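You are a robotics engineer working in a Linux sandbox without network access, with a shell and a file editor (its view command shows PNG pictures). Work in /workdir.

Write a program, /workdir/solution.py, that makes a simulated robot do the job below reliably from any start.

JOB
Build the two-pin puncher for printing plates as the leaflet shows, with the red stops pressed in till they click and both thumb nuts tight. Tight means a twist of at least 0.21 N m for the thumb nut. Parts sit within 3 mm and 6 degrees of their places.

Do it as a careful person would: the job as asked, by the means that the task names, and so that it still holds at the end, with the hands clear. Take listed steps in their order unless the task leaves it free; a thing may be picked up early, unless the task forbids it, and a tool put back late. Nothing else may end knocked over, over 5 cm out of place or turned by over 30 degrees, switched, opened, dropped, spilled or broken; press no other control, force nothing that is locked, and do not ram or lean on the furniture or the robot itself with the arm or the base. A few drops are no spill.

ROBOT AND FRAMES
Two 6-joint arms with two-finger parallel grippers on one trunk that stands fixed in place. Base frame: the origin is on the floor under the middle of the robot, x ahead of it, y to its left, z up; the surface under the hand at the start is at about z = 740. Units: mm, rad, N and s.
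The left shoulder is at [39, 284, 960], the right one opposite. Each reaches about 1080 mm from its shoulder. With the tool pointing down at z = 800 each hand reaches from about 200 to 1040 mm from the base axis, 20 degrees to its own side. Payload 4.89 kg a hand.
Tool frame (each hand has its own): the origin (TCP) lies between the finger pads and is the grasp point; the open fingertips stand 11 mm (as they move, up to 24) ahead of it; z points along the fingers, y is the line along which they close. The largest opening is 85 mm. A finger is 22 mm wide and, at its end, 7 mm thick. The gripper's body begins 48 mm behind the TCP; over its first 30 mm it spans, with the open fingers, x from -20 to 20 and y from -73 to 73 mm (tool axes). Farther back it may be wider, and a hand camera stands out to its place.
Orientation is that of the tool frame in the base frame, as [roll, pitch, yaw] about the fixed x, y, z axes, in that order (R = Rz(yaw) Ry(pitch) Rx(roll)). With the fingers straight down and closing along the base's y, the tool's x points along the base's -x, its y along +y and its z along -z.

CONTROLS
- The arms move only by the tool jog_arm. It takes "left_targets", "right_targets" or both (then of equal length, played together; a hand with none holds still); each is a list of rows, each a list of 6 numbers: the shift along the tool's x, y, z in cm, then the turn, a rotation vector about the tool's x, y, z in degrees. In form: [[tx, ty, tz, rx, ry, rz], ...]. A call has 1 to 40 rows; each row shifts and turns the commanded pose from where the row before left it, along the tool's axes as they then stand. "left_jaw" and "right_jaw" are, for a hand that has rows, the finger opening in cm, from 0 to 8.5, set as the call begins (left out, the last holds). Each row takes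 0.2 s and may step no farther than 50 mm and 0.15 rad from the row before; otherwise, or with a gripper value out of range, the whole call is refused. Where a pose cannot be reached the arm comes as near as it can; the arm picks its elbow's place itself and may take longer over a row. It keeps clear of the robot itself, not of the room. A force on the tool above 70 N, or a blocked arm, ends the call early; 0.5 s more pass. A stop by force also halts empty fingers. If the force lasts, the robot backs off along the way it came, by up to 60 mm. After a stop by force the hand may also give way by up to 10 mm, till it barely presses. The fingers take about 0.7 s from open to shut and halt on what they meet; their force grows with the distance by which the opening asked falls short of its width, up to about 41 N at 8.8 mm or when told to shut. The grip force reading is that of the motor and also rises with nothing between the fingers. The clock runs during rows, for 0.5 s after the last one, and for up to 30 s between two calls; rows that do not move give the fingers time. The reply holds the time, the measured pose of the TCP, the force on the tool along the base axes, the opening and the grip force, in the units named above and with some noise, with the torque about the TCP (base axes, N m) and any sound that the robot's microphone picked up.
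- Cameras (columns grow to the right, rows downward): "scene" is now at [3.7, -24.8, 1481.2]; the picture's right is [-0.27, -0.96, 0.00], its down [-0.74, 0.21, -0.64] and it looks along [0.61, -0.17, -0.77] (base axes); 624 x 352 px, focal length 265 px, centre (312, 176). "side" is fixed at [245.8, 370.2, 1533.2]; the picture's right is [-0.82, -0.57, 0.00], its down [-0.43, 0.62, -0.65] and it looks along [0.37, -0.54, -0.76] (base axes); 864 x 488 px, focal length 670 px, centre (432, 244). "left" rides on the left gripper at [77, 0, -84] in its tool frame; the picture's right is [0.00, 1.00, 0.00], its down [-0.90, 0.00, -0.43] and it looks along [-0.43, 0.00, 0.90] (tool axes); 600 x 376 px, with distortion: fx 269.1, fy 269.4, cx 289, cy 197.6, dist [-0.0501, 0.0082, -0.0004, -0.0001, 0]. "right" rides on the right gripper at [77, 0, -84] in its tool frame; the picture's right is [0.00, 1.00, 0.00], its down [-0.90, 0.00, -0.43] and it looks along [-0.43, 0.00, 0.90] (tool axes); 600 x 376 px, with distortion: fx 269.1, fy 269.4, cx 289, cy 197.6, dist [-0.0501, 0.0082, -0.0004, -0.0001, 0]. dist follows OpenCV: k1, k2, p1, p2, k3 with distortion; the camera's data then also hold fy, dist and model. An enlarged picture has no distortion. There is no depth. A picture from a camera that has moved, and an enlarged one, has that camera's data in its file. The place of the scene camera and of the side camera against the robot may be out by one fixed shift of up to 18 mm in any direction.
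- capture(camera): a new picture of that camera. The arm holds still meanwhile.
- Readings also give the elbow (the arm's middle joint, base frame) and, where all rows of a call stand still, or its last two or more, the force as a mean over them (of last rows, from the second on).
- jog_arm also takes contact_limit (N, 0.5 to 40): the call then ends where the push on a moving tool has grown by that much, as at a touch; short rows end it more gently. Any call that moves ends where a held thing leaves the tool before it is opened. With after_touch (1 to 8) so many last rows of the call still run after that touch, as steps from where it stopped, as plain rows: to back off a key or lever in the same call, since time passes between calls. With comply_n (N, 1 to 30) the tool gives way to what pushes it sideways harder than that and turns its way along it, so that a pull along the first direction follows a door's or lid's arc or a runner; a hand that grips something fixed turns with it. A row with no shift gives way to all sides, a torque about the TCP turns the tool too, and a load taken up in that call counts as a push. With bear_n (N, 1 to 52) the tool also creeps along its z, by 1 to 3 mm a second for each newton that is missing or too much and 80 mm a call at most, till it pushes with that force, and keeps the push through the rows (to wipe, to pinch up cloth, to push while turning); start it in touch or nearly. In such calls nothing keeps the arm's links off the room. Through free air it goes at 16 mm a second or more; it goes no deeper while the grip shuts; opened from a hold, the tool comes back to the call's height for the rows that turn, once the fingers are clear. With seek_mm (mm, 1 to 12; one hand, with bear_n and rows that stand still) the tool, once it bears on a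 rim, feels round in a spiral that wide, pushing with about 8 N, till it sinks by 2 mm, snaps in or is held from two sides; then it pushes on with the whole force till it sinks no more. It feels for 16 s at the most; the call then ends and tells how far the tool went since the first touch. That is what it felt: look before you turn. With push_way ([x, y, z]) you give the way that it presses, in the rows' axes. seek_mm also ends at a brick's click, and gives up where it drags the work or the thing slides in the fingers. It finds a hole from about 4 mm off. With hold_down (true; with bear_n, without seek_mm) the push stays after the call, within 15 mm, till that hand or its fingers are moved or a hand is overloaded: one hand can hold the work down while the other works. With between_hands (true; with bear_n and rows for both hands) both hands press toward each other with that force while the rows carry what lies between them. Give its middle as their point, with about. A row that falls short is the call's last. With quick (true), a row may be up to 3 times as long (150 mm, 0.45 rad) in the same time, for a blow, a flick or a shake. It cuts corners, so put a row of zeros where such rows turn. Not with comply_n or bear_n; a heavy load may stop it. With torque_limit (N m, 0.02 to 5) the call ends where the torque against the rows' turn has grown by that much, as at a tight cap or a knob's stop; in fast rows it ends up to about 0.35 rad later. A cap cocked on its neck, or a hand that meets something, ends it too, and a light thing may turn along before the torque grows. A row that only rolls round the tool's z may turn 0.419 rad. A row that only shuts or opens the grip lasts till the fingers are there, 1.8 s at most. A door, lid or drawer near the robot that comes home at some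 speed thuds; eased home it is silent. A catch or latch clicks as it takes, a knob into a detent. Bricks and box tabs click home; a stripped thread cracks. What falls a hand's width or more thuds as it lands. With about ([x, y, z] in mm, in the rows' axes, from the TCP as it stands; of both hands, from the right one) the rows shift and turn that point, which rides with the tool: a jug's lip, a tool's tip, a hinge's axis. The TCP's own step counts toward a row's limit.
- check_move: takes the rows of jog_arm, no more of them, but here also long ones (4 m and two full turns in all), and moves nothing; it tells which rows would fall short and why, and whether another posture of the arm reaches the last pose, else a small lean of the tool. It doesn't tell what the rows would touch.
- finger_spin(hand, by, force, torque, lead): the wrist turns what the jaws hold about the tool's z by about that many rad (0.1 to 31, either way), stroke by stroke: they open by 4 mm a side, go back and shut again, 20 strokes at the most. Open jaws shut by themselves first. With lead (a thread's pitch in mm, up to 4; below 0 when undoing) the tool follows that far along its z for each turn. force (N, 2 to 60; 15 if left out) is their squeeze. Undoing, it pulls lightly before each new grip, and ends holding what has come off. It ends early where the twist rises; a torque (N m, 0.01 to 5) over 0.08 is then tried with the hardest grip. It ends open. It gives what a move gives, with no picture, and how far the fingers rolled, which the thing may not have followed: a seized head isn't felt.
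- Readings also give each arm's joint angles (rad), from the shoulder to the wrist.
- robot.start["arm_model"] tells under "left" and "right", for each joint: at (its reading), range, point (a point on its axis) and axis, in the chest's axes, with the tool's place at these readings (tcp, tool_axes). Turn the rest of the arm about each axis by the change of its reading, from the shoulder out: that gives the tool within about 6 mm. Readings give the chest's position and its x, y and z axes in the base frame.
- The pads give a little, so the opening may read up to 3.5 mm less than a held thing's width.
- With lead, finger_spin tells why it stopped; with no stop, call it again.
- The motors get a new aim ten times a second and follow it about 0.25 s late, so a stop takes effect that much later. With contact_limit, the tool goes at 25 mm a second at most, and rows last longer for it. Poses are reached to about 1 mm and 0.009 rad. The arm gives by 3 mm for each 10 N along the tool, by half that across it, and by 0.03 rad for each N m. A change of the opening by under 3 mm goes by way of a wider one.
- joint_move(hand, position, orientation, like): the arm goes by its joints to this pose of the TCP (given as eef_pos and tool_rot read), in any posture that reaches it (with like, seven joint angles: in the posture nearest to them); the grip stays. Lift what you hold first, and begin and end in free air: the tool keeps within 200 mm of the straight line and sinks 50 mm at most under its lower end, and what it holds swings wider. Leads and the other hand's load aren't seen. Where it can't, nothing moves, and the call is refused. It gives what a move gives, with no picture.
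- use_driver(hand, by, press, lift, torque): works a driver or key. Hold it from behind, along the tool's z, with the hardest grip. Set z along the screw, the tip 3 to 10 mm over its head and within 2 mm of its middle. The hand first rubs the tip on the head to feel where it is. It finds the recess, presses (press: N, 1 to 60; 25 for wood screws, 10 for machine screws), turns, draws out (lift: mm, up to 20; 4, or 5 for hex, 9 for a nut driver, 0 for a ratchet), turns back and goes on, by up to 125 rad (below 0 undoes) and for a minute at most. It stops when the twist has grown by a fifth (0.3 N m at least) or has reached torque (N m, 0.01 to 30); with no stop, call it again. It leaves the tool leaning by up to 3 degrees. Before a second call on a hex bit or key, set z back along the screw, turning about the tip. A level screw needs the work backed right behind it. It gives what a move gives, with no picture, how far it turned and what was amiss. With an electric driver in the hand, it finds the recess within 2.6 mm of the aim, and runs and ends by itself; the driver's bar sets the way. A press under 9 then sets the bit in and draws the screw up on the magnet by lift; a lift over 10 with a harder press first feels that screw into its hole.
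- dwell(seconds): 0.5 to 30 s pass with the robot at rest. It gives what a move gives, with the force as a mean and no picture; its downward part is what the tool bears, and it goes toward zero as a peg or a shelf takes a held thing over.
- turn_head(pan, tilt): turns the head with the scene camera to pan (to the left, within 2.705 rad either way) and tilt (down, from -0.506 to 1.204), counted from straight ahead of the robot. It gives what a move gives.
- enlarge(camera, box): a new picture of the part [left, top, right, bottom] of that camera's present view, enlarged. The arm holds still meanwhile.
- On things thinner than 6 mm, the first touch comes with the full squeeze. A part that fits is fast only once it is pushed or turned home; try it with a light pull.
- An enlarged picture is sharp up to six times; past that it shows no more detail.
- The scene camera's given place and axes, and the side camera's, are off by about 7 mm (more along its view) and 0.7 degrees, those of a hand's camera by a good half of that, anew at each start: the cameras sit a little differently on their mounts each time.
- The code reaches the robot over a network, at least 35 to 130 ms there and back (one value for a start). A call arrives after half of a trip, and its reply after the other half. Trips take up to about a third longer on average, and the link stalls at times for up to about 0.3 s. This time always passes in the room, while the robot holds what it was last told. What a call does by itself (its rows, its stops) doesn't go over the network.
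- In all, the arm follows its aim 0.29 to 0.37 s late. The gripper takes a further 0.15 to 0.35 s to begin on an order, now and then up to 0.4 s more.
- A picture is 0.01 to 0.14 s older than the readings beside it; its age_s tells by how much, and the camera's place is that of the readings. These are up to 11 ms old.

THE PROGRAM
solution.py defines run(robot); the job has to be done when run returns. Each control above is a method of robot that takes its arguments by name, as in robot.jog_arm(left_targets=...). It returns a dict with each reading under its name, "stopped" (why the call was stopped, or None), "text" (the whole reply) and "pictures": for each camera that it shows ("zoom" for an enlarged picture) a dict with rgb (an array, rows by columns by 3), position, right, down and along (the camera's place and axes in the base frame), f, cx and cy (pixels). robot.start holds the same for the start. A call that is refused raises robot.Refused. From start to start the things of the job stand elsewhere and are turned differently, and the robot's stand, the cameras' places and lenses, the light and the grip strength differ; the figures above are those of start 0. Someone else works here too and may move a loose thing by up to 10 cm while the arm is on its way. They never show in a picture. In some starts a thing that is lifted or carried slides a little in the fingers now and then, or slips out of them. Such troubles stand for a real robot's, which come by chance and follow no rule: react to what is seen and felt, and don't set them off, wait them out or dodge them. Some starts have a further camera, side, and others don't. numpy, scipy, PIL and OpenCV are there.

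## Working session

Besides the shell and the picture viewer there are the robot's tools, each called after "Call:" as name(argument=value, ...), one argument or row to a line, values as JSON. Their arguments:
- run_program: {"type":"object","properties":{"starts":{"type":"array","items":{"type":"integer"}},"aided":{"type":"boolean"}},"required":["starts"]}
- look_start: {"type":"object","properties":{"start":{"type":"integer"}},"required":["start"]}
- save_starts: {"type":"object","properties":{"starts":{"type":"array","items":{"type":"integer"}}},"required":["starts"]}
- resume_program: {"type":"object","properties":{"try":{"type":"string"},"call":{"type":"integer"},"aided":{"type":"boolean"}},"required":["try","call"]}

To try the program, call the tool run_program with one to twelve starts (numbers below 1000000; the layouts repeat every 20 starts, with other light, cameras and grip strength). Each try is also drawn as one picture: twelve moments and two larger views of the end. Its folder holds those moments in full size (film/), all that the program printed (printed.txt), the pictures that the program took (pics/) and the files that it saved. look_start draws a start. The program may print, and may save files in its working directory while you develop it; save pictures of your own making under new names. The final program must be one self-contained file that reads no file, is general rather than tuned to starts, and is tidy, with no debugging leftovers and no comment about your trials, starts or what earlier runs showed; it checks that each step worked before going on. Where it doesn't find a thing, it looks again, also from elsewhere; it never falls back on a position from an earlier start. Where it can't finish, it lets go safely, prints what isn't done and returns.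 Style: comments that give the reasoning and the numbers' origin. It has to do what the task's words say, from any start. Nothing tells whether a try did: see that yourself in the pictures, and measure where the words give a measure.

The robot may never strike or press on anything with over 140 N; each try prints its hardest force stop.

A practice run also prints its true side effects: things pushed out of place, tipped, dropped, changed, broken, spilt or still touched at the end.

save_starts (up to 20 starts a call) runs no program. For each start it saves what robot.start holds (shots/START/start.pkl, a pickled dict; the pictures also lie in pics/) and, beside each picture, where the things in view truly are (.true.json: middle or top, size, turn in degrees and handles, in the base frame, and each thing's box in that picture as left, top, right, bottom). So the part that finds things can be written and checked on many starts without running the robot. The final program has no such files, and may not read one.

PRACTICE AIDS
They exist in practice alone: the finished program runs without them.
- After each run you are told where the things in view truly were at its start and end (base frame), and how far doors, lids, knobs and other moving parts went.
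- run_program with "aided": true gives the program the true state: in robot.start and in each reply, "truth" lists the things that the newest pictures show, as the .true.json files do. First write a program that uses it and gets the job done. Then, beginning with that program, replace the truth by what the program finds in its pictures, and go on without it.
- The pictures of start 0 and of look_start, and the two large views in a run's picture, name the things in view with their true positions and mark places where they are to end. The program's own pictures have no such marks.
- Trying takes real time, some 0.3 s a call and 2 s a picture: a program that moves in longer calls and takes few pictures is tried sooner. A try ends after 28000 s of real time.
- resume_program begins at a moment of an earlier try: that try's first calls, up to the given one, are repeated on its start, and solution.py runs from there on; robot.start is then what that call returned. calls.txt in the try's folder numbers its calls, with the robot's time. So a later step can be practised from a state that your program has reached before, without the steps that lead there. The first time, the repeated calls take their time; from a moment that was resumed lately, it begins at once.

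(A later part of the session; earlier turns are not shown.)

Call:
run_program(
  starts=[1043,1045,1048,1049,1050,1052],
)

```text
start 1043: the program ran to its end; ended at 1392 s after 635 calls; force stops 0; side effects: none; picture: runs/035_start1043/film.png
truly, at the start (base frame, mm): punch base middle [620.0, -40.0, 770.0], turned -90.0 degrees; guide plate middle [789.0, -10.0, 746.0], turned 92.0 degrees; punch die middle [669.0, 226.0, 750.0], turned 173.0 degrees; spacer middle [600.0, 203.0, 747.0], turned 41.0 degrees; die spring middle [506.0, -56.0, 752.0], turned 179.0 degrees; punch pin middle [415.0, 177.0, 766.0], turned 162.0 degrees; punch die middle [645.0, 121.0, 750.0], turned -12.0 degrees; spacer middle [682.0, 267.0, 747.0], turned 151.0 degrees; die spring middle [532.0, -182.0, 752.0], turned 96.0 degrees; punch pin middle [701.0, 6.0, 766.0], turned 136.0 degrees; press bar middle [806.0, -315.0, 760.0], turned 81.0 degrees; back stop middle [770.0, 259.0, 780.0], turned 96.0 degrees; thumb nut middle [724.0, -249.0, 747.0], turned -157.0 degrees; back stop middle [774.0, 219.0, 780.0], turned 96.0 degrees; thumb nut middle [608.0, -224.0, 747.0], turned 144.0 degrees; red roller middle [680.0, 360.0, 767.0], turned 0.0 degrees
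truly, at the end (base frame, mm): punch base middle [620.0, -40.0, 770.0], turned -90.0 degrees; guide plate middle [621.0, -40.0, 781.0], turned -90.0 degrees; punch die middle [608.0, -90.0, 760.0], turned 131.0 degrees; spacer middle [637.0, 55.0, 767.0], turned 41.0 degrees; die spring middle [609.0, -89.0, 796.0], turned 163.0 degrees; punch pin middle [608.0, 10.0, 803.0], turned 147.0 degrees; punch die middle [608.0, 10.0, 760.0], turned 0.0 degrees; spacer middle [637.0, -135.0, 767.0], turned 120.0 degrees; die spring middle [608.0, 9.0, 796.0], turned 110.0 degrees; punch pin middle [609.0, -90.0, 803.0], turned 127.0 degrees; press bar middle [608.0, -39.0, 840.0], turned 90.0 degrees; back stop middle [634.0, -18.0, 763.0], turned 67.0 degrees; thumb nut middle [637.0, 55.0, 795.0], turned -148.0 degrees; back stop middle [634.0, -62.0, 763.0], turned 52.0 degrees; thumb nut middle [637.0, -135.0, 795.0], turned 130.0 degrees; brown box left lid wing middle [362.0, -645.0, 741.0], turned to 0.0 degrees (shut 90.0, open 0.0)
truly, parts that move: brown box left lid wing turns from 90 (shut) to 0 (open) degrees: 0 at the start, 0 to 0 on the way, 0 at the end; brown box lid flap turns from 90 (shut) to 0 (open) degrees: 0 at the start, 0 to 0 on the way, 0 at the end
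Looking again: the die slipped out of the left hand
Looking again: the die slipped out of the left hand
The puncher is built.

start 1045: the program ran to its end; ended at 1228 s after 571 calls; force stops 0; side effects: none; picture: runs/035_start1045/film.png
truly, at the start (base frame, mm): punch base middle [538.0, 166.0, 770.0], turned -152.0 degrees; guide plate middle [818.0, 75.0, 746.0], turned 84.0 degrees; punch die middle [733.0, 224.0, 750.0], turned -9.0 degrees; spacer middle [696.0, -53.0, 747.0], turned -159.0 degrees; die spring middle [549.0, -3.0, 752.0], turned 123.0 degrees; punch pin middle [700.0, 344.0, 766.0], turned -87.0 degrees; punch die middle [749.0, 147.0, 750.0], turned -146.0 degrees; spacer middle [732.0, 284.0, 747.0], turned 155.0 degrees; die spring middle [636.0, -249.0, 752.0], turned -111.0 degrees; punch pin middle [680.0, 305.0, 766.0], turned 48.0 degrees; press bar middle [754.0, -186.0, 760.0], turned 76.0 degrees; back stop middle [813.0, 346.0, 780.0], turned 93.0 degrees; thumb nut middle [534.0, -101.0, 747.0], turned -9.0 degrees; back stop middle [815.0, 306.0, 780.0], turned 93.0 degrees; thumb nut middle [648.0, -29.0, 747.0], turned 174.0 degrees; red roller middle [730.0, 460.0, 767.0], turned 0.0 degrees
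truly, at the end (base frame, mm): punch base middle [538.0, 166.0, 770.0], turned -152.0 degrees; guide plate middle [539.0, 164.0, 781.0], turned -152.0 degrees; punch die middle [488.0, 153.0, 760.0], turned -10.0 degrees; spacer middle [630.0, 196.0, 767.0], turned -130.0 degrees; die spring middle [488.0, 152.0, 796.0], turned 137.0 degrees; punch pin middle [489.0, 153.0, 803.0], turned -118.0 degrees; punch die middle [577.0, 200.0, 760.0], turned -148.0 degrees; spacer middle [462.0, 106.0, 767.0], turned 138.0 degrees; die spring middle [576.0, 201.0, 796.0], turned -66.0 degrees; punch pin middle [576.0, 200.0, 803.0], turned 32.0 degrees; press bar middle [533.0, 177.0, 840.0], turned -152.0 degrees; back stop middle [564.0, 164.0, 763.0], turned 76.0 degrees; thumb nut middle [630.0, 196.0, 795.0], turned 2.0 degrees; back stop middle [525.0, 143.0, 763.0], turned 77.0 degrees; thumb nut middle [462.0, 106.0, 795.0], turned 167.0 degrees; brown box left back ear middle [401.0, -654.0, 741.0], turned to 0.0 degrees (shut 90.0, open 0.0)
truly, parts that move: brown box left back ear turns from 90 (shut) to 0 (open) degrees: 0 at the start, 0 to 0 on the way, 0 at the end; brown box left lid wing turns from 90 (shut) to 0 (open) degrees: 0 at the start, 0 to 0 on the way, 0 at the end; brown box lid turns from 90 (shut) to 0 (open) degrees: 0 at the start, 0 to 0 on the way, 0 at the end; brown box right lid wing turns from 90 (shut) to 0 (open) degrees: 0 at the start, 0 to 0 on the way, 0 at the end; brown box lid flap turns from 90 (shut) to 0 (open) degrees: 0 at the start, 0 to 0 on the way, 0 at the end
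Looking again: the thumb nut slipped out of the left hand
The puncher is built.

start 1048: the program ran to its end; ended at 1074 s after 498 calls; force stops 0; side effects: none; picture: runs/035_start1048/film.png
truly, at the start (base frame, mm): punch base middle [720.0, 60.0, 770.0], turned -90.0 degrees; guide plate middle [869.0, 9.0, 746.0], turned -89.0 degrees; punch die middle [628.0, 27.0, 750.0], turned 117.0 degrees; spacer middle [695.0, 256.0, 747.0], turned -157.0 degrees; die spring middle [806.0, 5.0, 752.0], turned -161.0 degrees; punch pin middle [809.0, 71.0, 766.0], turned 97.0 degrees; punch die middle [612.0, 70.0, 750.0], turned -143.0 degrees; spacer middle [847.0, 194.0, 747.0], turned -15.0 degrees; die spring middle [512.0, -36.0, 752.0], turned -20.0 degrees; punch pin middle [801.0, 166.0, 766.0], turned 139.0 degrees; press bar middle [841.0, -222.0, 760.0], turned 120.0 degrees; back stop middle [831.0, 367.0, 780.0], turned 118.0 degrees; thumb nut middle [757.0, -179.0, 747.0], turned 172.0 degrees; back stop middle [849.0, 332.0, 780.0], turned 118.0 degrees; thumb nut middle [590.0, -21.0, 747.0], turned 55.0 degrees; red roller middle [780.0, 460.0, 767.0], turned 0.0 degrees
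truly, at the end (base frame, mm): punch base middle [720.0, 60.0, 770.0], turned -90.0 degrees; guide plate middle [721.0, 60.0, 781.0], turned -90.0 degrees; punch die middle [708.0, 10.0, 760.0], turned 87.0 degrees; spacer middle [736.0, 155.0, 767.0], turned -171.0 degrees; die spring middle [708.0, 110.0, 796.0], turned -144.0 degrees; punch pin middle [708.0, 110.0, 803.0], turned 102.0 degrees; punch die middle [708.0, 110.0, 760.0], turned -144.0 degrees; spacer middle [736.0, -35.0, 767.0], turned -44.0 degrees; die spring middle [707.0, 10.0, 796.0], turned -19.0 degrees; punch pin middle [708.0, 10.0, 803.0], turned 142.0 degrees; press bar middle [708.0, 59.0, 840.0], turned 90.0 degrees; back stop middle [734.0, 38.0, 763.0], turned 133.0 degrees; thumb nut middle [737.0, -35.0, 795.0], turned 146.0 degrees; back stop middle [734.0, 82.0, 763.0], turned 103.0 degrees; thumb nut middle [736.0, 155.0, 795.0], turned 41.0 degrees; brown box left back ear middle [451.0, -654.0, 741.0], turned to 0.0 degrees (shut 90.0, open 0.0)
truly, parts that move: brown box left back ear turns from 90 (shut) to 0 (open) degrees: 0 at the start, 0 to 0 on the way, 0 at the end; brown box left lid wing turns from 90 (shut) to 0 (open) degrees: 0 at the start, 0 to 0 on the way, 0 at the end; brown box lid turns from 90 (shut) to 0 (open) degrees: 0 at the start, 0 to 0 on the way, 0 at the end; brown box right lid wing turns from 90 (shut) to 0 (open) degrees: 0 at the start, 0 to 0 on the way, 0 at the end; brown box lid flap turns from 90 (shut) to 0 (open) degrees: 0 at the start, 0 to 0 on the way, 0 at the end
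The puncher is built.

start 1049: the program ran to its end; ended at 1181 s after 555 calls; force stops 0; side effects: none; picture: runs/035_start1049/film.png
truly, at the start (base frame, mm): punch base middle [620.0, -140.0, 770.0], turned -90.0 degrees; guide plate middle [769.0, -196.0, 746.0], turned -119.0 degrees; punch die middle [797.0, 22.0, 750.0], turned -33.0 degrees; spacer middle [509.0, -75.0, 747.0], turned -106.0 degrees; die spring middle [733.0, -50.0, 752.0], turned 102.0 degrees; punch pin middle [530.0, 91.0, 766.0], turned -142.0 degrees; punch die middle [625.0, 140.0, 750.0], turned -75.0 degrees; spacer middle [478.0, 6.0, 747.0], turned -177.0 degrees; die spring middle [628.0, -470.0, 752.0], turned 71.0 degrees; punch pin middle [769.0, 85.0, 766.0], turned -19.0 degrees; press bar middle [718.0, -529.0, 760.0], turned 98.0 degrees; back stop middle [706.0, 178.0, 780.0], turned 90.0 degrees; thumb nut middle [575.0, -444.0, 747.0], turned -147.0 degrees; back stop middle [706.0, 138.0, 780.0], turned 90.0 degrees; thumb nut middle [500.0, -154.0, 747.0], turned -9.0 degrees; red roller middle [680.0, 260.0, 767.0], turned 0.0 degrees
truly, at the end (base frame, mm): punch base middle [620.0, -140.0, 770.0], turned -90.0 degrees; guide plate middle [621.0, -140.0, 781.0], turned -90.0 degrees; punch die middle [608.0, -190.0, 760.0], turned -33.0 degrees; spacer middle [637.0, -235.0, 767.0], turned -135.0 degrees; die spring middle [608.0, -189.0, 796.0], turned 101.0 degrees; punch pin middle [608.0, -90.0, 803.0], turned -157.0 degrees; punch die middle [607.0, -90.0, 760.0], turned -61.0 degrees; spacer middle [637.0, -45.0, 767.0], turned -176.0 degrees; die spring middle [608.0, -90.0, 796.0], turned 101.0 degrees; punch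 pin middle [608.0, -190.0, 803.0], turned -49.0 degrees; press bar middle [608.0, -140.0, 840.0], turned 90.0 degrees; back stop middle [634.0, -162.0, 763.0], turned 90.0 degrees; thumb nut middle [637.0, -45.0, 795.0], turned -144.0 degrees; back stop middle [634.0, -118.0, 763.0], turned 75.0 degrees; thumb nut middle [637.0, -235.0, 795.0], turned -52.0 degrees; brown box left lid wing middle [362.0, -745.0, 741.0], turned to 0.0 degrees (shut 90.0, open 0.0)
truly, parts that move: brown box left lid wing turns from 90 (shut) to 0 (open) degrees: 0 at the start, 0 to 0 on the way, 0 at the end; brown box lid flap turns from 90 (shut) to 0 (open) degrees: 0 at the start, 0 to 0 on the way, 0 at the end; brown box right lid wing turns from 90 (shut) to 0 (open) degrees: 0 at the start, 0 to 0 on the way, 0 at the end
Looking again: the die is not where it was seen
The puncher is built.

start 1050: the program ran to its end; ended at 1085 s after 490 calls; force stops 0; side effects: none; picture: runs/035_start1050/film.png
truly, at the start (base frame, mm): punch base middle [570.0, -90.0, 770.0], turned -90.0 degrees; guide plate middle [722.0, -125.0, 746.0], turned -84.0 degrees; punch die middle [445.0, -191.0, 750.0], turned 142.0 degrees; spacer middle [411.0, 71.0, 747.0], turned -47.0 degrees; die spring middle [442.0, -129.0, 752.0], turned 129.0 degrees; punch pin middle [760.0, 239.0, 766.0], turned -26.0 degrees; punch die middle [503.0, 68.0, 750.0], turned 152.0 degrees; spacer middle [651.0, -84.0, 747.0], turned 0.0 degrees; die spring middle [561.0, -338.0, 752.0], turned 3.0 degrees; punch pin middle [788.0, -99.0, 766.0], turned -20.0 degrees; press bar middle [639.0, -474.0, 760.0], turned -33.0 degrees; back stop middle [707.0, 148.0, 780.0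], turned 76.0 degrees; thumb nut middle [464.0, -37.0, 747.0], turned 171.0 degrees; back stop middle [698.0, 109.0, 780.0], turned 76.0 degrees; thumb nut middle [378.0, -178.0, 747.0], turned 110.0 degrees; red roller middle [630.0, 310.0, 767.0], turned 0.0 degrees
truly, at the end (base frame, mm): punch base middle [570.0, -90.0, 770.0], turned -90.0 degrees; guide plate middle [571.0, -90.0, 781.0], turned -90.0 degrees; punch die middle [557.0, -140.0, 760.0], turned 136.0 degrees; spacer middle [586.0, 5.0, 767.0], turned -47.0 degrees; die spring middle [557.0, -141.0, 796.0], turned 126.0 degrees; punch pin middle [558.0, -40.0, 803.0], turned -56.0 degrees; punch die middle [558.0, -40.0, 760.0], turned 121.0 degrees; spacer middle [586.0, -185.0, 767.0], turned -31.0 degrees; die spring middle [557.0, -39.0, 796.0], turned 32.0 degrees; punch pin middle [558.0, -140.0, 803.0], turned -20.0 degrees; press bar middle [558.0, -91.0, 840.0], turned -90.0 degrees; back stop middle [584.0, -112.0, 763.0], turned 46.0 degrees; thumb nut middle [587.0, 5.0, 795.0], turned 149.0 degrees; back stop middle [584.0, -68.0, 763.0], turned 61.0 degrees; thumb nut middle [587.0, -185.0, 795.0], turned 80.0 degrees; knurled knob middle [553.0, 715.0, 849.0], turned -90.0 degrees
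truly, parts that move: brown box lid flap turns from 90 (shut) to 0 (open) degrees: 0 at the start, 0 to 0 on the way, 0 at the end; brown box right lid wing turns from 90 (shut) to 0 (open) degrees: 0 at the start, 0 to 0 on the way, 0 at the end
The puncher is built.

start 1052: the program ran to its end; ended at 1092 s after 488 calls; force stops 0; side effects: none; picture: runs/035_start1052/film.png
truly, at the start (base frame, mm): punch base middle [620.0, -90.0, 770.0], turned -90.0 degrees; guide plate middle [741.0, -140.0, 746.0], turned -81.0 degrees; punch die middle [416.0, 63.0, 750.0], turned -142.0 degrees; spacer middle [629.0, 212.0, 747.0], turned 69.0 degrees; die spring middle [425.0, -343.0, 752.0], turned 56.0 degrees; punch pin middle [571.0, 197.0, 766.0], turned -137.0 degrees; punch die middle [507.0, -172.0, 750.0], turned 45.0 degrees; spacer middle [519.0, -41.0, 747.0], turned 87.0 degrees; die spring middle [524.0, -123.0, 752.0], turned 176.0 degrees; punch pin middle [645.0, 145.0, 766.0], turned -36.0 degrees; press bar middle [715.0, -424.0, 760.0], turned -139.0 degrees; back stop middle [715.0, 207.0, 780.0], turned 119.0 degrees; thumb nut middle [544.0, -250.0, 747.0], turned -88.0 degrees; back stop middle [735.0, 172.0, 780.0], turned 119.0 degrees; thumb nut middle [585.0, -365.0, 747.0], turned -104.0 degrees; red roller middle [680.0, 310.0, 767.0], turned 0.0 degrees
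truly, at the end (base frame, mm): punch base middle [620.0, -90.0, 770.0], turned -90.0 degrees; guide plate middle [621.0, -90.0, 781.0], turned -90.0 degrees; punch die middle [608.0, -140.0, 760.0], turned -141.0 degrees; spacer middle [636.0, -185.0, 767.0], turned 39.0 degrees; die spring middle [608.0, -41.0, 796.0], turned 102.0 degrees; punch pin middle [608.0, -140.0, 803.0], turned -158.0 degrees; punch die middle [607.0, -40.0, 760.0], turned 90.0 degrees; spacer middle [636.0, 5.0, 767.0], turned 86.0 degrees; die spring middle [608.0, -140.0, 796.0], turned -179.0 degrees; punch pin middle [608.0, -41.0, 803.0], turned -36.0 degrees; press bar middle [608.0, -91.0, 840.0], turned -90.0 degrees; back stop middle [634.0, -112.0, 763.0], turned 74.0 degrees; thumb nut middle [637.0, 5.0, 795.0], turned -70.0 degrees; back stop middle [634.0, -68.0, 763.0], turned 104.0 degrees; thumb nut middle [637.0, -185.0, 795.0], turned -101.0 degrees; brown box left lid wing middle [362.0, -695.0, 741.0], turned to 0.0 degrees (shut 90.0, open 0.0)
truly, parts that move: brown box left lid wing turns from 90 (shut) to 0 (open) degrees: 0 at the start, 0 to 0 on the way, 0 at the end; brown box lid flap turns from 90 (shut) to 0 (open) degrees: 0 at the start, 0 to 0 on the way, 0 at the end
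The puncher is built.
```

View /workdir/runs/035_start1043/film.png

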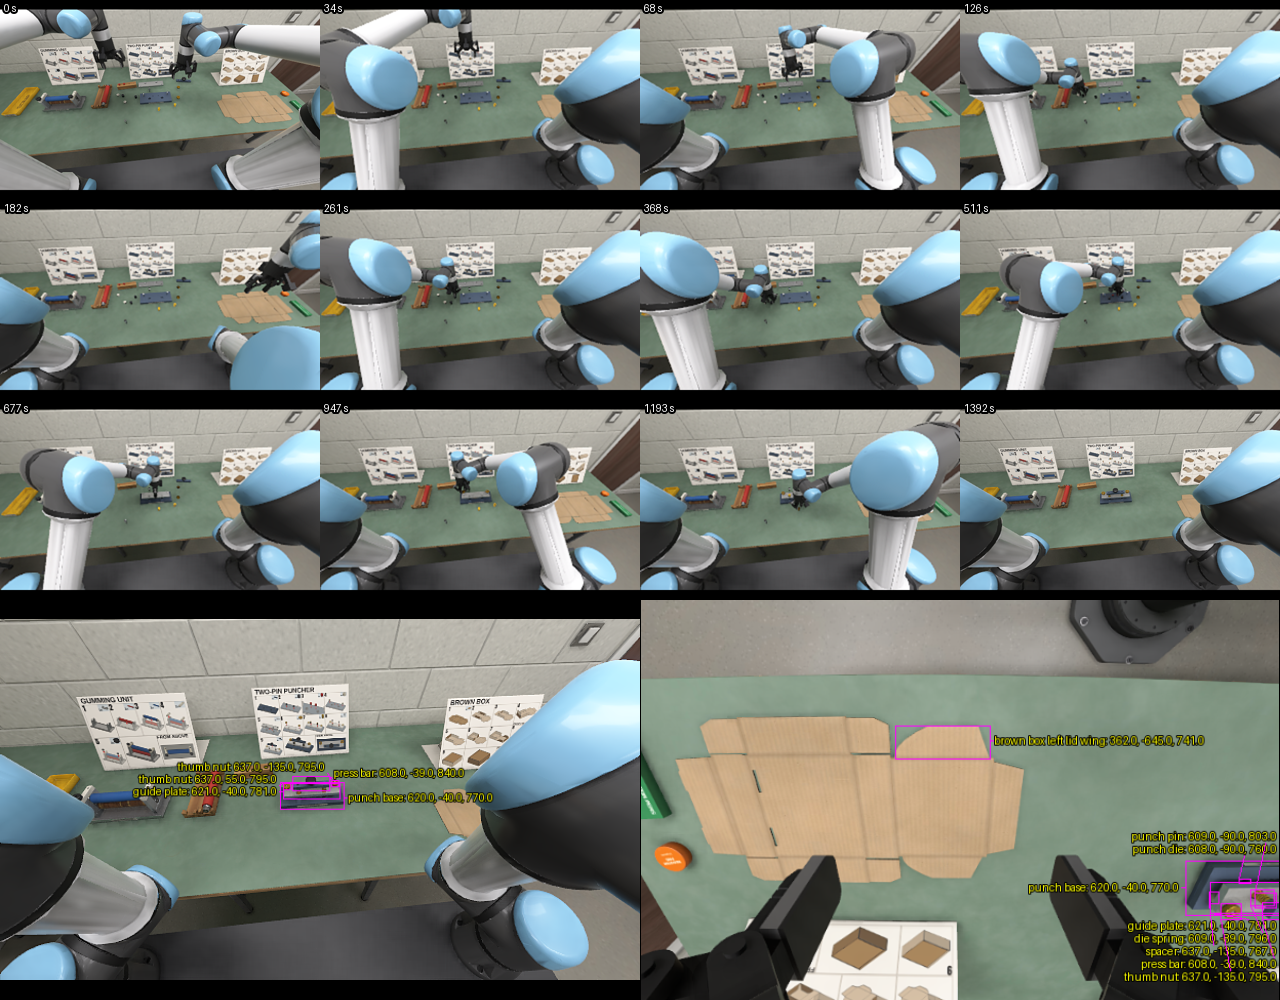

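View /workdir/runs/035_start1045/film.png

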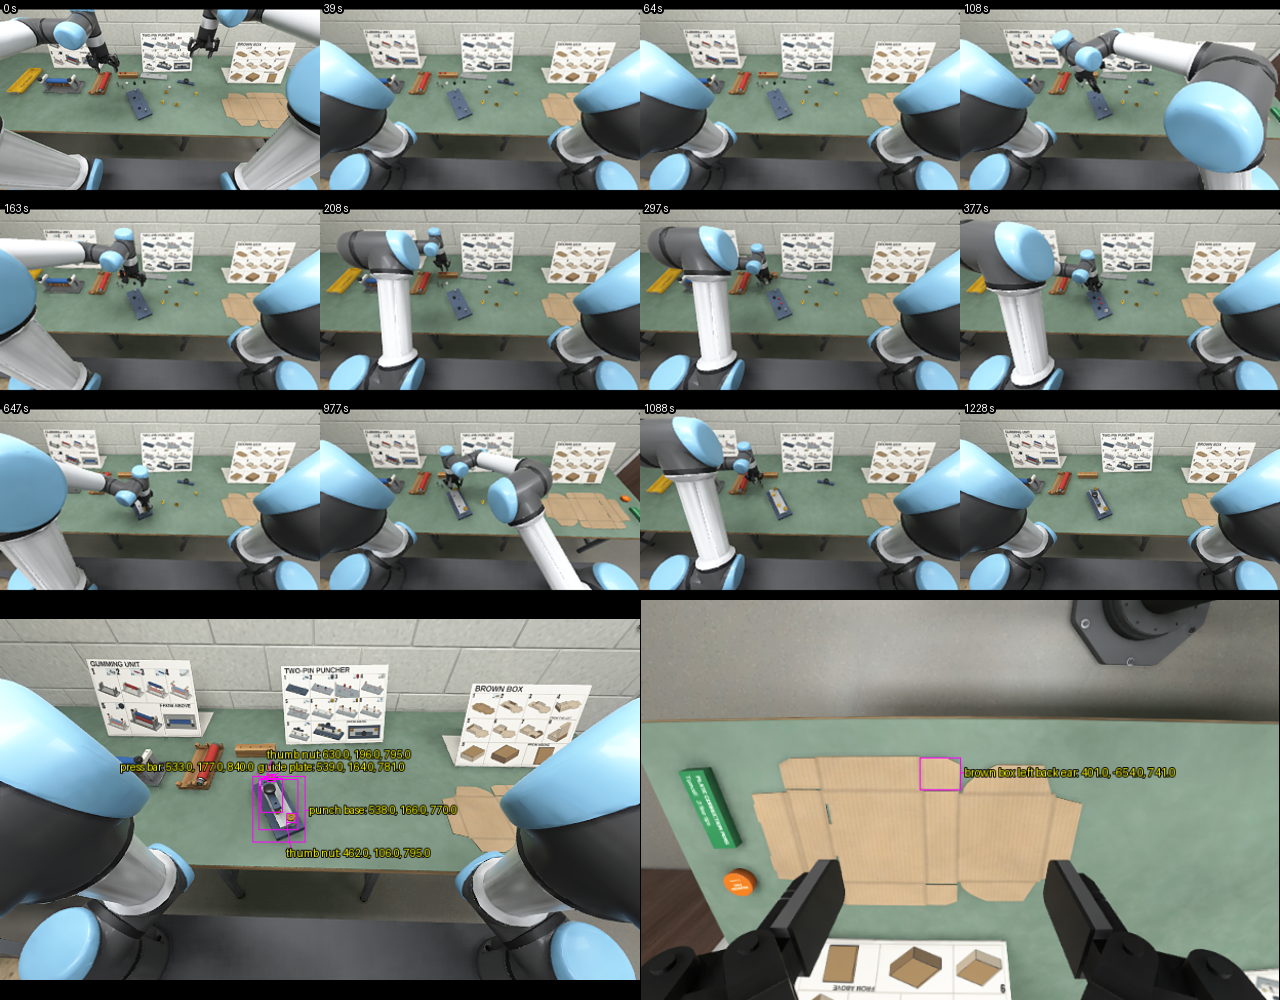

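```bash
cd /workdir && ls runs/035_start1043 && for d in runs/035_*; do echo $d; grep -n "finger_spin" $d/calls.txt | cut -c1-260; done
```

```text
calls.txt
film
film.png
pics
printed.txt
solution.py
runs/035_start1043
437:437 804.0 s finger_spin
445:445 898.6 s finger_spin
486:486 1037.2 s finger_spin
494:494 1131.8 s finger_spin
runs/035_start1045
297:297 555.9 s finger_spin
305:305 646.5 s finger_spin
417:417 884.3 s finger_spin
425:425 977.2 s finger_spin
runs/035_start1048
295:295 509.7 s finger_spin
303:303 599.4 s finger_spin
344:344 728.0 s finger_spin
352:352 818.3 s finger_spin
runs/035_start1049
356:356 621.7 s finger_spin
364:364 715.0 s finger_spin
404:404 844.4 s finger_spin
412:412 937.0 s finger_spin
runs/035_start1050
293:293 528.3 s finger_spin
301:301 621.3 s finger_spin
340:340 746.9 s finger_spin
348:348 841.0 s finger_spin
runs/035_start1052
290:290 521.2 s finger_spin
298:298 615.6 s finger_spin
339:339 747.9 s finger_spin
347:347 842.8 s finger_spin
```

Call:
run_program(
  starts=[1053,1058,1057,1064,1067,1074],
)

```text
start 1053: the program ran to its end; ended at 1146 s after 497 calls; force stops 0; side effects: none; picture: runs/036_start1053/film.png
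truly, at the start (base frame, mm): punch base middle [628.0, -201.0, 770.0], turned -104.0 degrees; guide plate middle [770.0, 65.0, 746.0], turned -103.0 degrees; punch die middle [499.0, 43.0, 750.0], turned 100.0 degrees; spacer middle [608.0, 112.0, 747.0], turned 104.0 degrees; die spring middle [430.0, -52.0, 752.0], turned 43.0 degrees; punch pin middle [881.0, 284.0, 766.0], turned 20.0 degrees; punch die middle [584.0, 308.0, 750.0], turned 141.0 degrees; spacer middle [481.0, 209.0, 747.0], turned 92.0 degrees; die spring middle [642.0, 2.0, 752.0], turned 99.0 degrees; punch pin middle [654.0, 275.0, 766.0], turned 34.0 degrees; press bar middle [787.0, -223.0, 760.0], turned -77.0 degrees; back stop middle [788.0, 348.0, 780.0], turned 93.0 degrees; thumb nut middle [418.0, -198.0, 747.0], turned -123.0 degrees; back stop middle [790.0, 308.0, 780.0], turned 93.0 degrees; thumb nut middle [570.0, -15.0, 747.0], turned 170.0 degrees; red roller middle [680.0, 460.0, 767.0], turned 0.0 degrees
truly, at the end (base frame, mm): punch base middle [628.0, -201.0, 770.0], turned -104.0 degrees; guide plate middle [629.0, -202.0, 781.0], turned -104.0 degrees; punch die middle [603.0, -247.0, 760.0], turned 88.0 degrees; spacer middle [667.0, -113.0, 767.0], turned 90.0 degrees; die spring middle [604.0, -247.0, 796.0], turned 14.0 degrees; punch pin middle [604.0, -247.0, 803.0], turned 6.0 degrees; punch die middle [628.0, -150.0, 760.0], turned 129.0 degrees; spacer middle [621.0, -298.0, 767.0], turned 48.0 degrees; die spring middle [628.0, -150.0, 796.0], turned 88.0 degrees; punch pin middle [628.0, -150.0, 803.0], turned 4.0 degrees; press bar middle [615.0, -199.0, 840.0], turned -104.0 degrees; back stop middle [636.0, -226.0, 763.0], turned 34.0 degrees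; thumb nut middle [667.0, -113.0, 795.0], turned -150.0 degrees; back stop middle [646.0, -183.0, 763.0], turned 50.0 degrees; thumb nut middle [621.0, -297.0, 795.0], turned 116.0 degrees; brown box left back ear middle [351.0, -654.0, 741.0], turned to 0.0 degrees (shut 90.0, open 0.0)
truly, parts that move: brown box left back ear turns from 90 (shut) to 0 (open) degrees: 0 at the start, 0 to 0 on the way, 0 at the end; brown box left lid wing turns from 90 (shut) to 0 (open) degrees: 0 at the start, 0 to 0 on the way, 0 at the end; brown box lid turns from 90 (shut) to 0 (open) degrees: 0 at the start, 0 to 0 on the way, 0 at the end; brown box lid flap turns from 90 (shut) to 0 (open) degrees: 0 at the start, 0 to 0 on the way, 0 at the end
The puncher is built.

start 1058: the program ran to its end; ended at 1086 s after 489 calls; force stops 0; side effects: none; picture: runs/036_start1058/film.png
truly, at the start (base frame, mm): punch base middle [532.0, -178.0, 770.0], turned 172.0 degrees; guide plate middle [753.0, -85.0, 746.0], turned -87.0 degrees; punch die middle [850.0, 161.0, 750.0], turned -112.0 degrees; spacer middle [559.0, 212.0, 747.0], turned 57.0 degrees; die spring middle [649.0, -7.0, 752.0], turned -172.0 degrees; punch pin middle [580.0, 110.0, 766.0], turned -20.0 degrees; punch die middle [559.0, -82.0, 750.0], turned 142.0 degrees; spacer middle [458.0, -6.0, 747.0], turned 31.0 degrees; die spring middle [307.0, -327.0, 752.0], turned -115.0 degrees; punch pin middle [487.0, 108.0, 766.0], turned 146.0 degrees; press bar middle [807.0, -430.0, 760.0], turned 0.0 degrees; back stop middle [705.0, 221.0, 780.0], turned 84.0 degrees; thumb nut middle [542.0, 34.0, 747.0], turned 149.0 degrees; back stop middle [701.0, 181.0, 780.0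], turned 84.0 degrees; thumb nut middle [728.0, -326.0, 747.0], turned -173.0 degrees; red roller middle [630.0, 310.0, 767.0], turned 0.0 degrees
truly, at the end (base frame, mm): punch base middle [532.0, -178.0, 770.0], turned 172.0 degrees; guide plate middle [532.0, -179.0, 781.0], turned 172.0 degrees; punch die middle [484.0, -159.0, 760.0], turned -90.0 degrees; spacer middle [624.0, -208.0, 767.0], turned 35.0 degrees; die spring middle [583.0, -173.0, 796.0], turned 163.0 degrees; punch pin middle [583.0, -173.0, 803.0], turned -43.0 degrees; punch die middle [583.0, -173.0, 760.0], turned 134.0 degrees; spacer middle [436.0, -182.0, 767.0], turned 9.0 degrees; die spring middle [483.0, -160.0, 796.0], turned 12.0 degrees; punch pin middle [483.0, -159.0, 803.0], turned 123.0 degrees; press bar middle [533.0, -166.0, 840.0], turned 172.0 degrees; back stop middle [508.0, -189.0, 763.0], turned 45.0 degrees; thumb nut middle [624.0, -208.0, 795.0], turned 100.0 degrees; back stop middle [552.0, -195.0, 763.0], turned 46.0 degrees; thumb nut middle [436.0, -182.0, 795.0], turned -175.0 degrees; knurled knob middle [553.0, 715.0, 849.0], turned -90.0 degrees
truly, parts that move: brown box lid flap turns from 90 (shut) to 0 (open) degrees: 0 at the start, 0 to 0 on the way, 0 at the end
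The puncher is built.

start 1057: the program ran to its end; ended at 1495 s after 707 calls; force stops 0; side effects: none; picture: runs/036_start1057/film.png
truly, at the start (base frame, mm): punch base middle [668.0, -118.0, 770.0], turned -82.0 degrees; guide plate middle [902.0, -118.0, 746.0], turned -91.0 degrees; punch die middle [797.0, -7.0, 750.0], turned 162.0 degrees; spacer middle [816.0, -59.0, 747.0], turned -74.0 degrees; die spring middle [793.0, -169.0, 752.0], turned 137.0 degrees; punch pin middle [792.0, 78.0, 766.0], turned 55.0 degrees; punch die middle [690.0, 249.0, 750.0], turned -151.0 degrees; spacer middle [932.0, 204.0, 747.0], turned 105.0 degrees; die spring middle [661.0, -297.0, 752.0], turned 70.0 degrees; punch pin middle [756.0, 244.0, 766.0], turned -104.0 degrees; press bar middle [860.0, -450.0, 760.0], turned 127.0 degrees; back stop middle [876.0, 174.0, 780.0], turned 93.0 degrees; thumb nut middle [561.0, -249.0, 747.0], turned 4.0 degrees; back stop middle [878.0, 134.0, 780.0], turned 93.0 degrees; thumb nut middle [610.0, -355.0, 747.0], turned -93.0 degrees; red roller middle [780.0, 310.0, 767.0], turned 0.0 degrees
truly, at the end (base frame, mm): punch base middle [668.0, -118.0, 770.0], turned -82.0 degrees; guide plate middle [669.0, -118.0, 781.0], turned -82.0 degrees; punch die middle [649.0, -71.0, 760.0], turned 125.0 degrees; spacer middle [671.0, -21.0, 767.0], turned -66.0 degrees; die spring middle [650.0, -71.0, 796.0], turned 147.0 degrees; punch pin middle [649.0, -70.0, 803.0], turned 30.0 degrees; punch die middle [663.0, -169.0, 760.0], turned -111.0 degrees; spacer middle [697.0, -210.0, 767.0], turned 69.0 degrees; die spring middle [663.0, -168.0, 796.0], turned 81.0 degrees; punch pin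 middle [663.0, -169.0, 803.0], turned -96.0 degrees; press bar middle [656.0, -120.0, 840.0], turned 98.0 degrees; back stop middle [679.0, -94.0, 763.0], turned 81.0 degrees; thumb nut middle [672.0, -22.0, 795.0], turned -1.0 degrees; back stop middle [685.0, -138.0, 763.0], turned 72.0 degrees; thumb nut middle [698.0, -210.0, 795.0], turned -109.0 degrees; brown box left lid wing middle [462.0, -695.0, 741.0], turned to 0.0 degrees (shut 90.0, open 0.0)
truly, parts that move: brown box left lid wing turns from 90 (shut) to 0 (open) degrees: 0 at the start, 0 to 0 on the way, 0 at the end; brown box lid flap turns from 90 (shut) to 0 (open) degrees: 0 at the start, 0 to 0 on the way, 0 at the end; brown box right lid wing turns from 90 (shut) to 0 (open) degrees: 0 at the start, 0 to 0 on the way, 0 at the end
Looking again: the pin slid in the left hand
Looking again: the pin slipped out of the left hand
The puncher is built.

start 1064: the program ran to its end; ended at 1396 s after 646 calls; force stops 0; side effects: none; picture: runs/036_start1064/film.png
truly, at the start (base frame, mm): punch base middle [445.0, -433.0, 770.0], turned 168.0 degrees; guide plate middle [513.0, -91.0, 746.0], turned -61.0 degrees; punch die middle [547.0, 155.0, 750.0], turned -16.0 degrees; spacer middle [640.0, -188.0, 747.0], turned -61.0 degrees; die spring middle [696.0, -309.0, 752.0], turned 166.0 degrees; punch pin middle [639.0, 56.0, 766.0], turned -61.0 degrees; punch die middle [811.0, 143.0, 750.0], turned -94.0 degrees; spacer middle [389.0, 169.0, 747.0], turned -43.0 degrees; die spring middle [633.0, -103.0, 752.0], turned -17.0 degrees; punch pin middle [745.0, -101.0, 766.0], turned 37.0 degrees; press bar middle [701.0, -467.0, 760.0], turned -7.0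 degrees; back stop middle [707.0, 101.0, 780.0], turned 87.0 degrees; thumb nut middle [435.0, -291.0, 747.0], turned -7.0 degrees; back stop middle [705.0, 61.0, 780.0], turned 87.0 degrees; thumb nut middle [639.0, -372.0, 747.0], turned 89.0 degrees; pin block middle [704.0, 41.0, 759.0], turned -93.0 degrees
truly, at the end (base frame, mm): punch base middle [445.0, -433.0, 770.0], turned 168.0 degrees; guide plate middle [445.0, -434.0, 781.0], turned 168.0 degrees; punch die middle [399.0, -410.0, 760.0], turned -88.0 degrees; spacer middle [535.0, -469.0, 767.0], turned -102.0 degrees; die spring middle [398.0, -411.0, 796.0], turned 146.0 degrees; punch pin middle [497.0, -432.0, 803.0], turned -120.0 degrees; punch die middle [496.0, -432.0, 760.0], turned -150.0 degrees; spacer middle [348.0, -429.0, 767.0], turned -115.0 degrees; die spring middle [497.0, -432.0, 796.0], turned -60.0 degrees; punch pin middle [399.0, -411.0, 803.0], turned 0.0 degrees; press bar middle [449.0, -421.0, 840.0], turned -12.0 degrees; back stop middle [464.0, -451.0, 763.0], turned 45.0 degrees; thumb nut middle [349.0, -430.0, 795.0], turned -95.0 degrees; back stop middle [421.0, -442.0, 763.0], turned 30.0 degrees; thumb nut middle [535.0, -469.0, 795.0], turned 58.0 degrees; bearing keeper middle [580.0, 665.0, 833.0], turned -90.0 degrees
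truly, parts that move: brown box lid flap turns from 90 (shut) to 0 (open) degrees: 0 at the start, 0 to 0 on the way, 0 at the end
Looking again: the guide plate slipped out of the right hand
Looking again: the thumb nut is not where it was seen
The puncher is built.

start 1067: the program ran to its end; ended at 1539 s after 732 calls; force stops 0; side effects: none; picture: runs/036_start1067/film.png
truly, at the start (base frame, mm): punch base middle [610.0, -13.0, 770.0], turned 103.0 degrees; guide plate middle [823.0, -57.0, 746.0], turned -91.0 degrees; punch die middle [666.0, 244.0, 750.0], turned 112.0 degrees; spacer middle [764.0, -21.0, 747.0], turned -169.0 degrees; die spring middle [464.0, -207.0, 752.0], turned -119.0 degrees; punch pin middle [833.0, 90.0, 766.0], turned 178.0 degrees; punch die middle [728.0, 49.0, 750.0], turned 54.0 degrees; spacer middle [670.0, -176.0, 747.0], turned -164.0 degrees; die spring middle [885.0, -62.0, 752.0], turned 80.0 degrees; punch pin middle [617.0, 273.0, 766.0], turned -64.0 degrees; press bar middle [805.0, -380.0, 760.0], turned -168.0 degrees; back stop middle [864.0, 284.0, 780.0], turned 67.0 degrees; thumb nut middle [555.0, -302.0, 747.0], turned 83.0 degrees; back stop middle [849.0, 247.0, 780.0], turned 67.0 degrees; thumb nut middle [704.0, -226.0, 747.0], turned -63.0 degrees; red roller middle [730.0, 360.0, 767.0], turned 0.0 degrees
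truly, at the end (base frame, mm): punch base middle [610.0, -13.0, 770.0], turned 103.0 degrees; guide plate middle [609.0, -13.0, 781.0], turned 103.0 degrees; punch die middle [633.0, -59.0, 760.0], turned 64.0 degrees; spacer middle [615.0, -109.0, 767.0], turned -171.0 degrees; die spring middle [633.0, -59.0, 796.0], turned -105.0 degrees; punch pin middle [610.0, 38.0, 803.0], turned -180.0 degrees; punch die middle [611.0, 39.0, 760.0], turned 53.0 degrees; spacer middle [572.0, 76.0, 767.0], turned -152.0 degrees; die spring middle [610.0, 37.0, 796.0], turned 109.0 degrees; punch pin middle [633.0, -59.0, 803.0], turned -96.0 degrees; press bar middle [622.0, -10.0, 840.0], turned -77.0 degrees; back stop middle [591.0, 5.0, 763.0], turned 36.0 degrees; thumb nut middle [615.0, -109.0, 795.0], turned 145.0 degrees; back stop middle [601.0, -38.0, 763.0], turned 50.0 degrees; thumb nut middle [572.0, 76.0, 795.0], turned -52.0 degrees; brown box left lid wing middle [412.0, -645.0, 741.0], turned to 0.0 degrees (shut 90.0, open 0.0)
truly, parts that move: brown box left lid wing turns from 90 (shut) to 0 (open) degrees: 0 at the start, 0 to 0 on the way, 0 at the end; brown box lid flap turns from 90 (shut) to 0 (open) degrees: 0 at the start, 0 to 0 on the way, 0 at the end; brown box right lid wing turns from 90 (shut) to 0 (open) degrees: 0 at the start, 0 to 0 on the way, 0 at the end
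Looking again: the thumb nut slipped out of the right hand
Looking again: the thumb nut is not where it was seen
Looking again: the pin slid in the left hand
The puncher is built.

start 1074: the program ran to its end; ended at 1147 s after 492 calls; force stops 0; side effects: none; picture: runs/036_start1074/film.png
truly, at the start (base frame, mm): punch base middle [536.0, -346.0, 770.0], turned -37.0 degrees; guide plate middle [768.0, -235.0, 746.0], turned 57.0 degrees; punch die middle [746.0, 58.0, 750.0], turned 79.0 degrees; spacer middle [886.0, 84.0, 747.0], turned 107.0 degrees; die spring middle [740.0, -42.0, 752.0], turned 2.0 degrees; punch pin middle [701.0, 95.0, 766.0], turned -10.0 degrees; punch die middle [682.0, -90.0, 750.0], turned -121.0 degrees; spacer middle [707.0, 156.0, 747.0], turned 163.0 degrees; die spring middle [584.0, -109.0, 752.0], turned 60.0 degrees; punch pin middle [507.0, 77.0, 766.0], turned 170.0 degrees; press bar middle [874.0, -484.0, 760.0], turned 148.0 degrees; back stop middle [823.0, 131.0, 780.0], turned 81.0 degrees; thumb nut middle [576.0, 24.0, 747.0], turned -152.0 degrees; back stop middle [817.0, 91.0, 780.0], turned 81.0 degrees; thumb nut middle [718.0, -426.0, 747.0], turned 69.0 degrees; red roller middle [730.0, 260.0, 767.0], turned 0.0 degrees
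truly, at the end (base frame, mm): punch base middle [536.0, -346.0, 770.0], turned -37.0 degrees; guide plate middle [537.0, -345.0, 781.0], turned -37.0 degrees; punch die middle [568.0, -386.0, 760.0], turned 44.0 degrees; spacer middle [622.0, -390.0, 767.0], turned 100.0 degrees; die spring middle [568.0, -386.0, 796.0], turned -19.0 degrees; punch pin middle [489.0, -326.0, 803.0], turned -46.0 degrees; punch die middle [489.0, -326.0, 760.0], turned -142.0 degrees; spacer middle [469.0, -276.0, 767.0], turned 157.0 degrees; die spring middle [488.0, -326.0, 796.0], turned 38.0 degrees; punch pin middle [569.0, -386.0, 803.0], turned 133.0 degrees; press bar middle [529.0, -356.0, 840.0], turned 143.0 degrees; back stop middle [562.0, -348.0, 763.0], turned 45.0 degrees; thumb nut middle [622.0, -389.0, 795.0], turned 152.0 degrees; back stop middle [526.0, -322.0, 763.0], turned 60.0 degrees; thumb nut middle [470.0, -276.0, 795.0], turned 66.0 degrees; brown box left lid wing middle [412.0, -745.0, 741.0], turned to 0.0 degrees (shut 90.0, open 0.0)
truly, parts that move: brown box lid flap turns from 90 (shut) to 0 (open) degrees: 0 at the start, 0 to 0 on the way, 0 at the end; brown box left lid wing turns from 90 (shut) to 0 (open) degrees: 0 at the start, 0 to 0 on the way, 0 at the end
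The puncher is built.
```

View /workdir/runs/036_start1064/film.png

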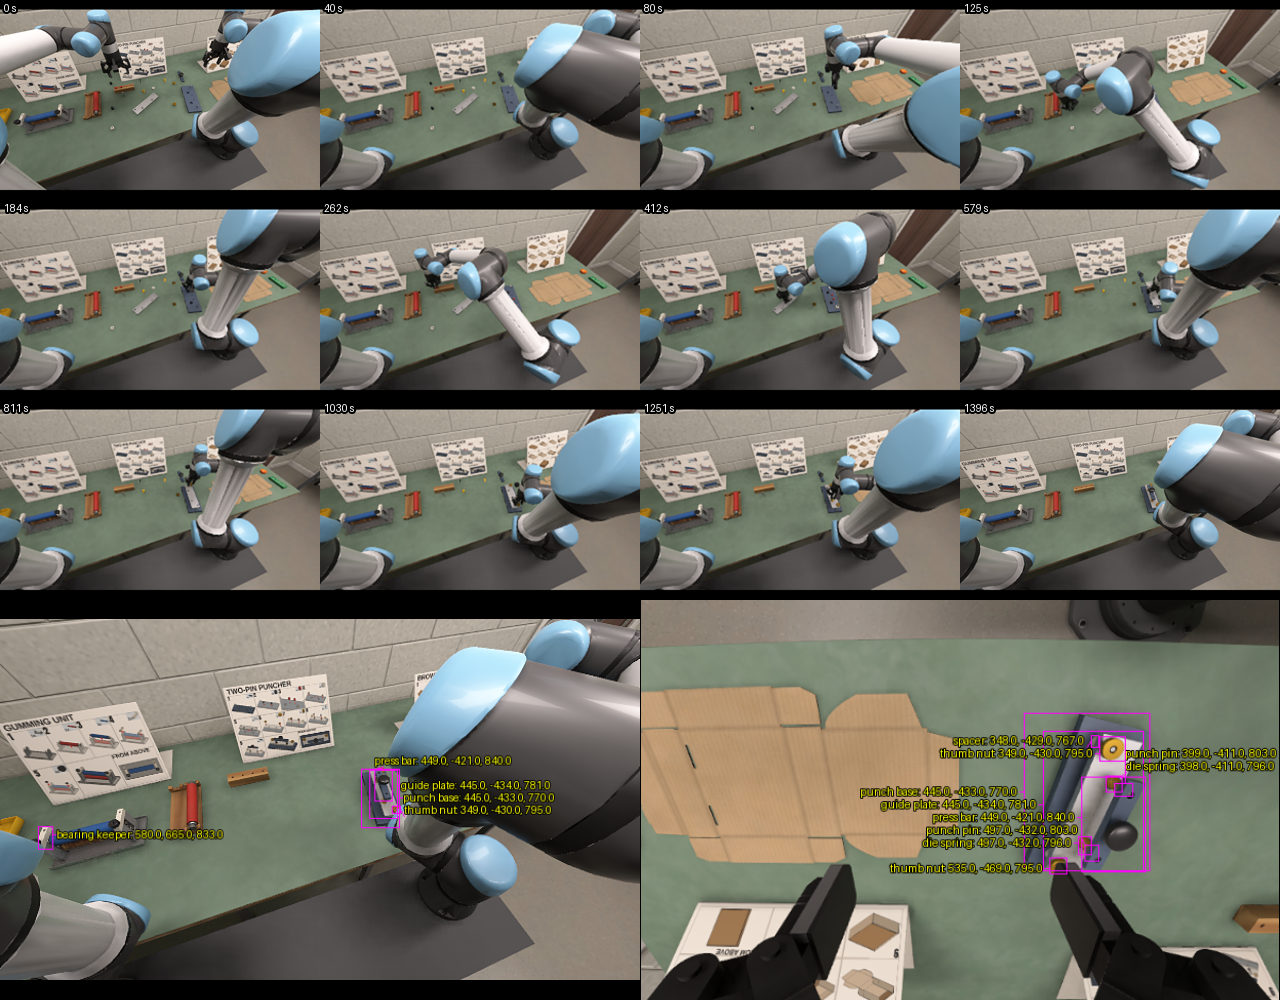

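View /workdir/runs/036_start1067/film.png

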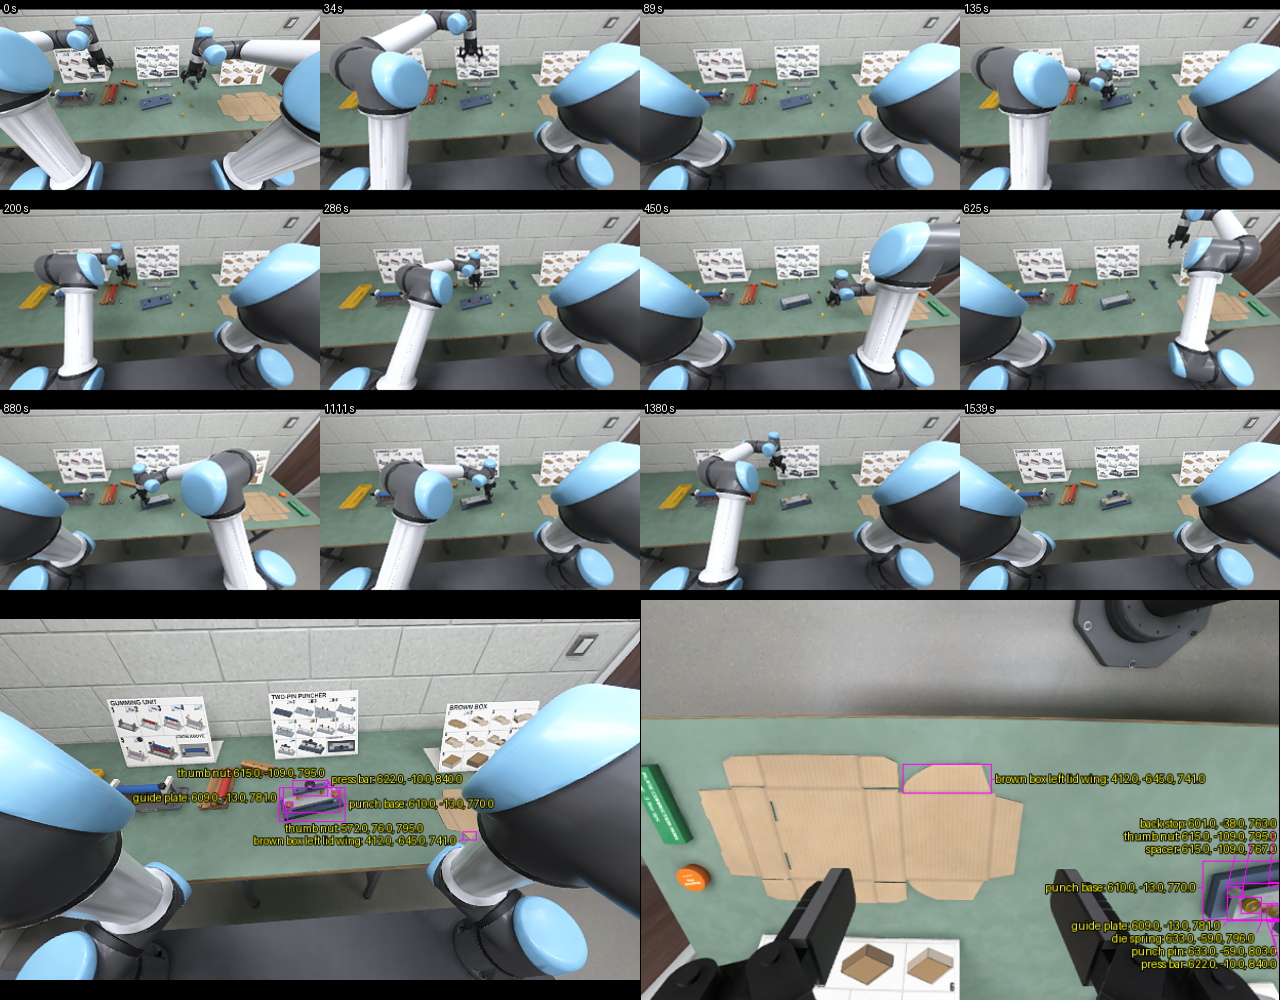

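```bash
cd /workdir && md5sum solution.py runs/035_*/solution.py runs/036_*/solution.py | cut -c1-32 | sort | uniq -c; for d in runs/036_*; do echo $d $(grep "finger_spin" $d/calls.txt | awk '{print $1"@"$2}'); done; cat runs/03[56]_*/printed.txt | sort | uniq -c; for s in 1057 1064 1067; do ls runs/036_start$s/pics/*.png | tail -3; done
```

```text
     13 9fe1e3defd9a4e28eb490e22b61817ee
runs/036_start1053 295@567.0 303@659.3 343@792.6 351@886.0
runs/036_start1057 296@557.9 304@650.5 343@774.6 351@868.6
runs/036_start1058 291@533.1 299@626.7 338@754.2 346@847.2
runs/036_start1064 452@810.7 460@904.9 499@1030.0 507@1124.9
runs/036_start1067 440@784.6 448@880.1 489@1016.8 497@1110.5
runs/036_start1074 297@585.1 305@681.6 345@814.7 353@908.0
      1 Looking again: the die is not where it was seen
      2 Looking again: the die slipped out of the left hand
      1 Looking again: the guide plate slipped out of the right hand
      2 Looking again: the pin slid in the left hand
      1 Looking again: the pin slipped out of the left hand
      2 Looking again: the thumb nut is not where it was seen
      1 Looking again: the thumb nut slipped out of the left hand
      1 Looking again: the thumb nut slipped out of the right hand
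     12 The puncher is built.
runs/036_start1057/pics/750_zoom.png
runs/036_start1057/pics/757_zoom.png
runs/036_start1057/pics/761_zoom.png
runs/036_start1064/pics/688_zoom.png
runs/036_start1064/pics/696_zoom.png
runs/036_start1064/pics/701_zoom.png
runs/036_start1067/pics/777_zoom.png
runs/036_start1067/pics/784_zoom.png
runs/036_start1067/pics/789_zoom.png
```

View /workdir/runs/036_start1057/pics/761_zoom.png

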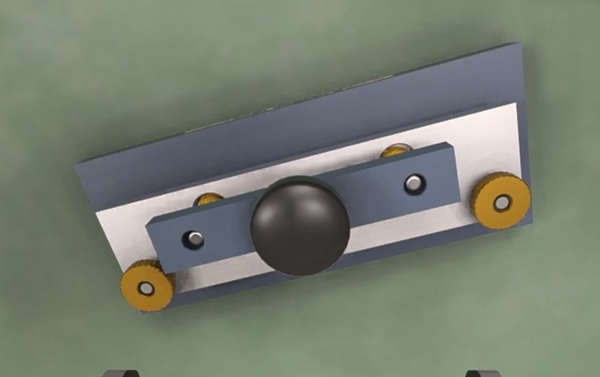

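```bash
cd /workdir && md5sum solution.py && grep -nE "open\(|pickle|truth|\bnote\(|trace|DBG|TODO|start [0-9]" solution.py
```

```text
9fe1e3defd9a4e28eb490e22b61817ee  solution.py
```

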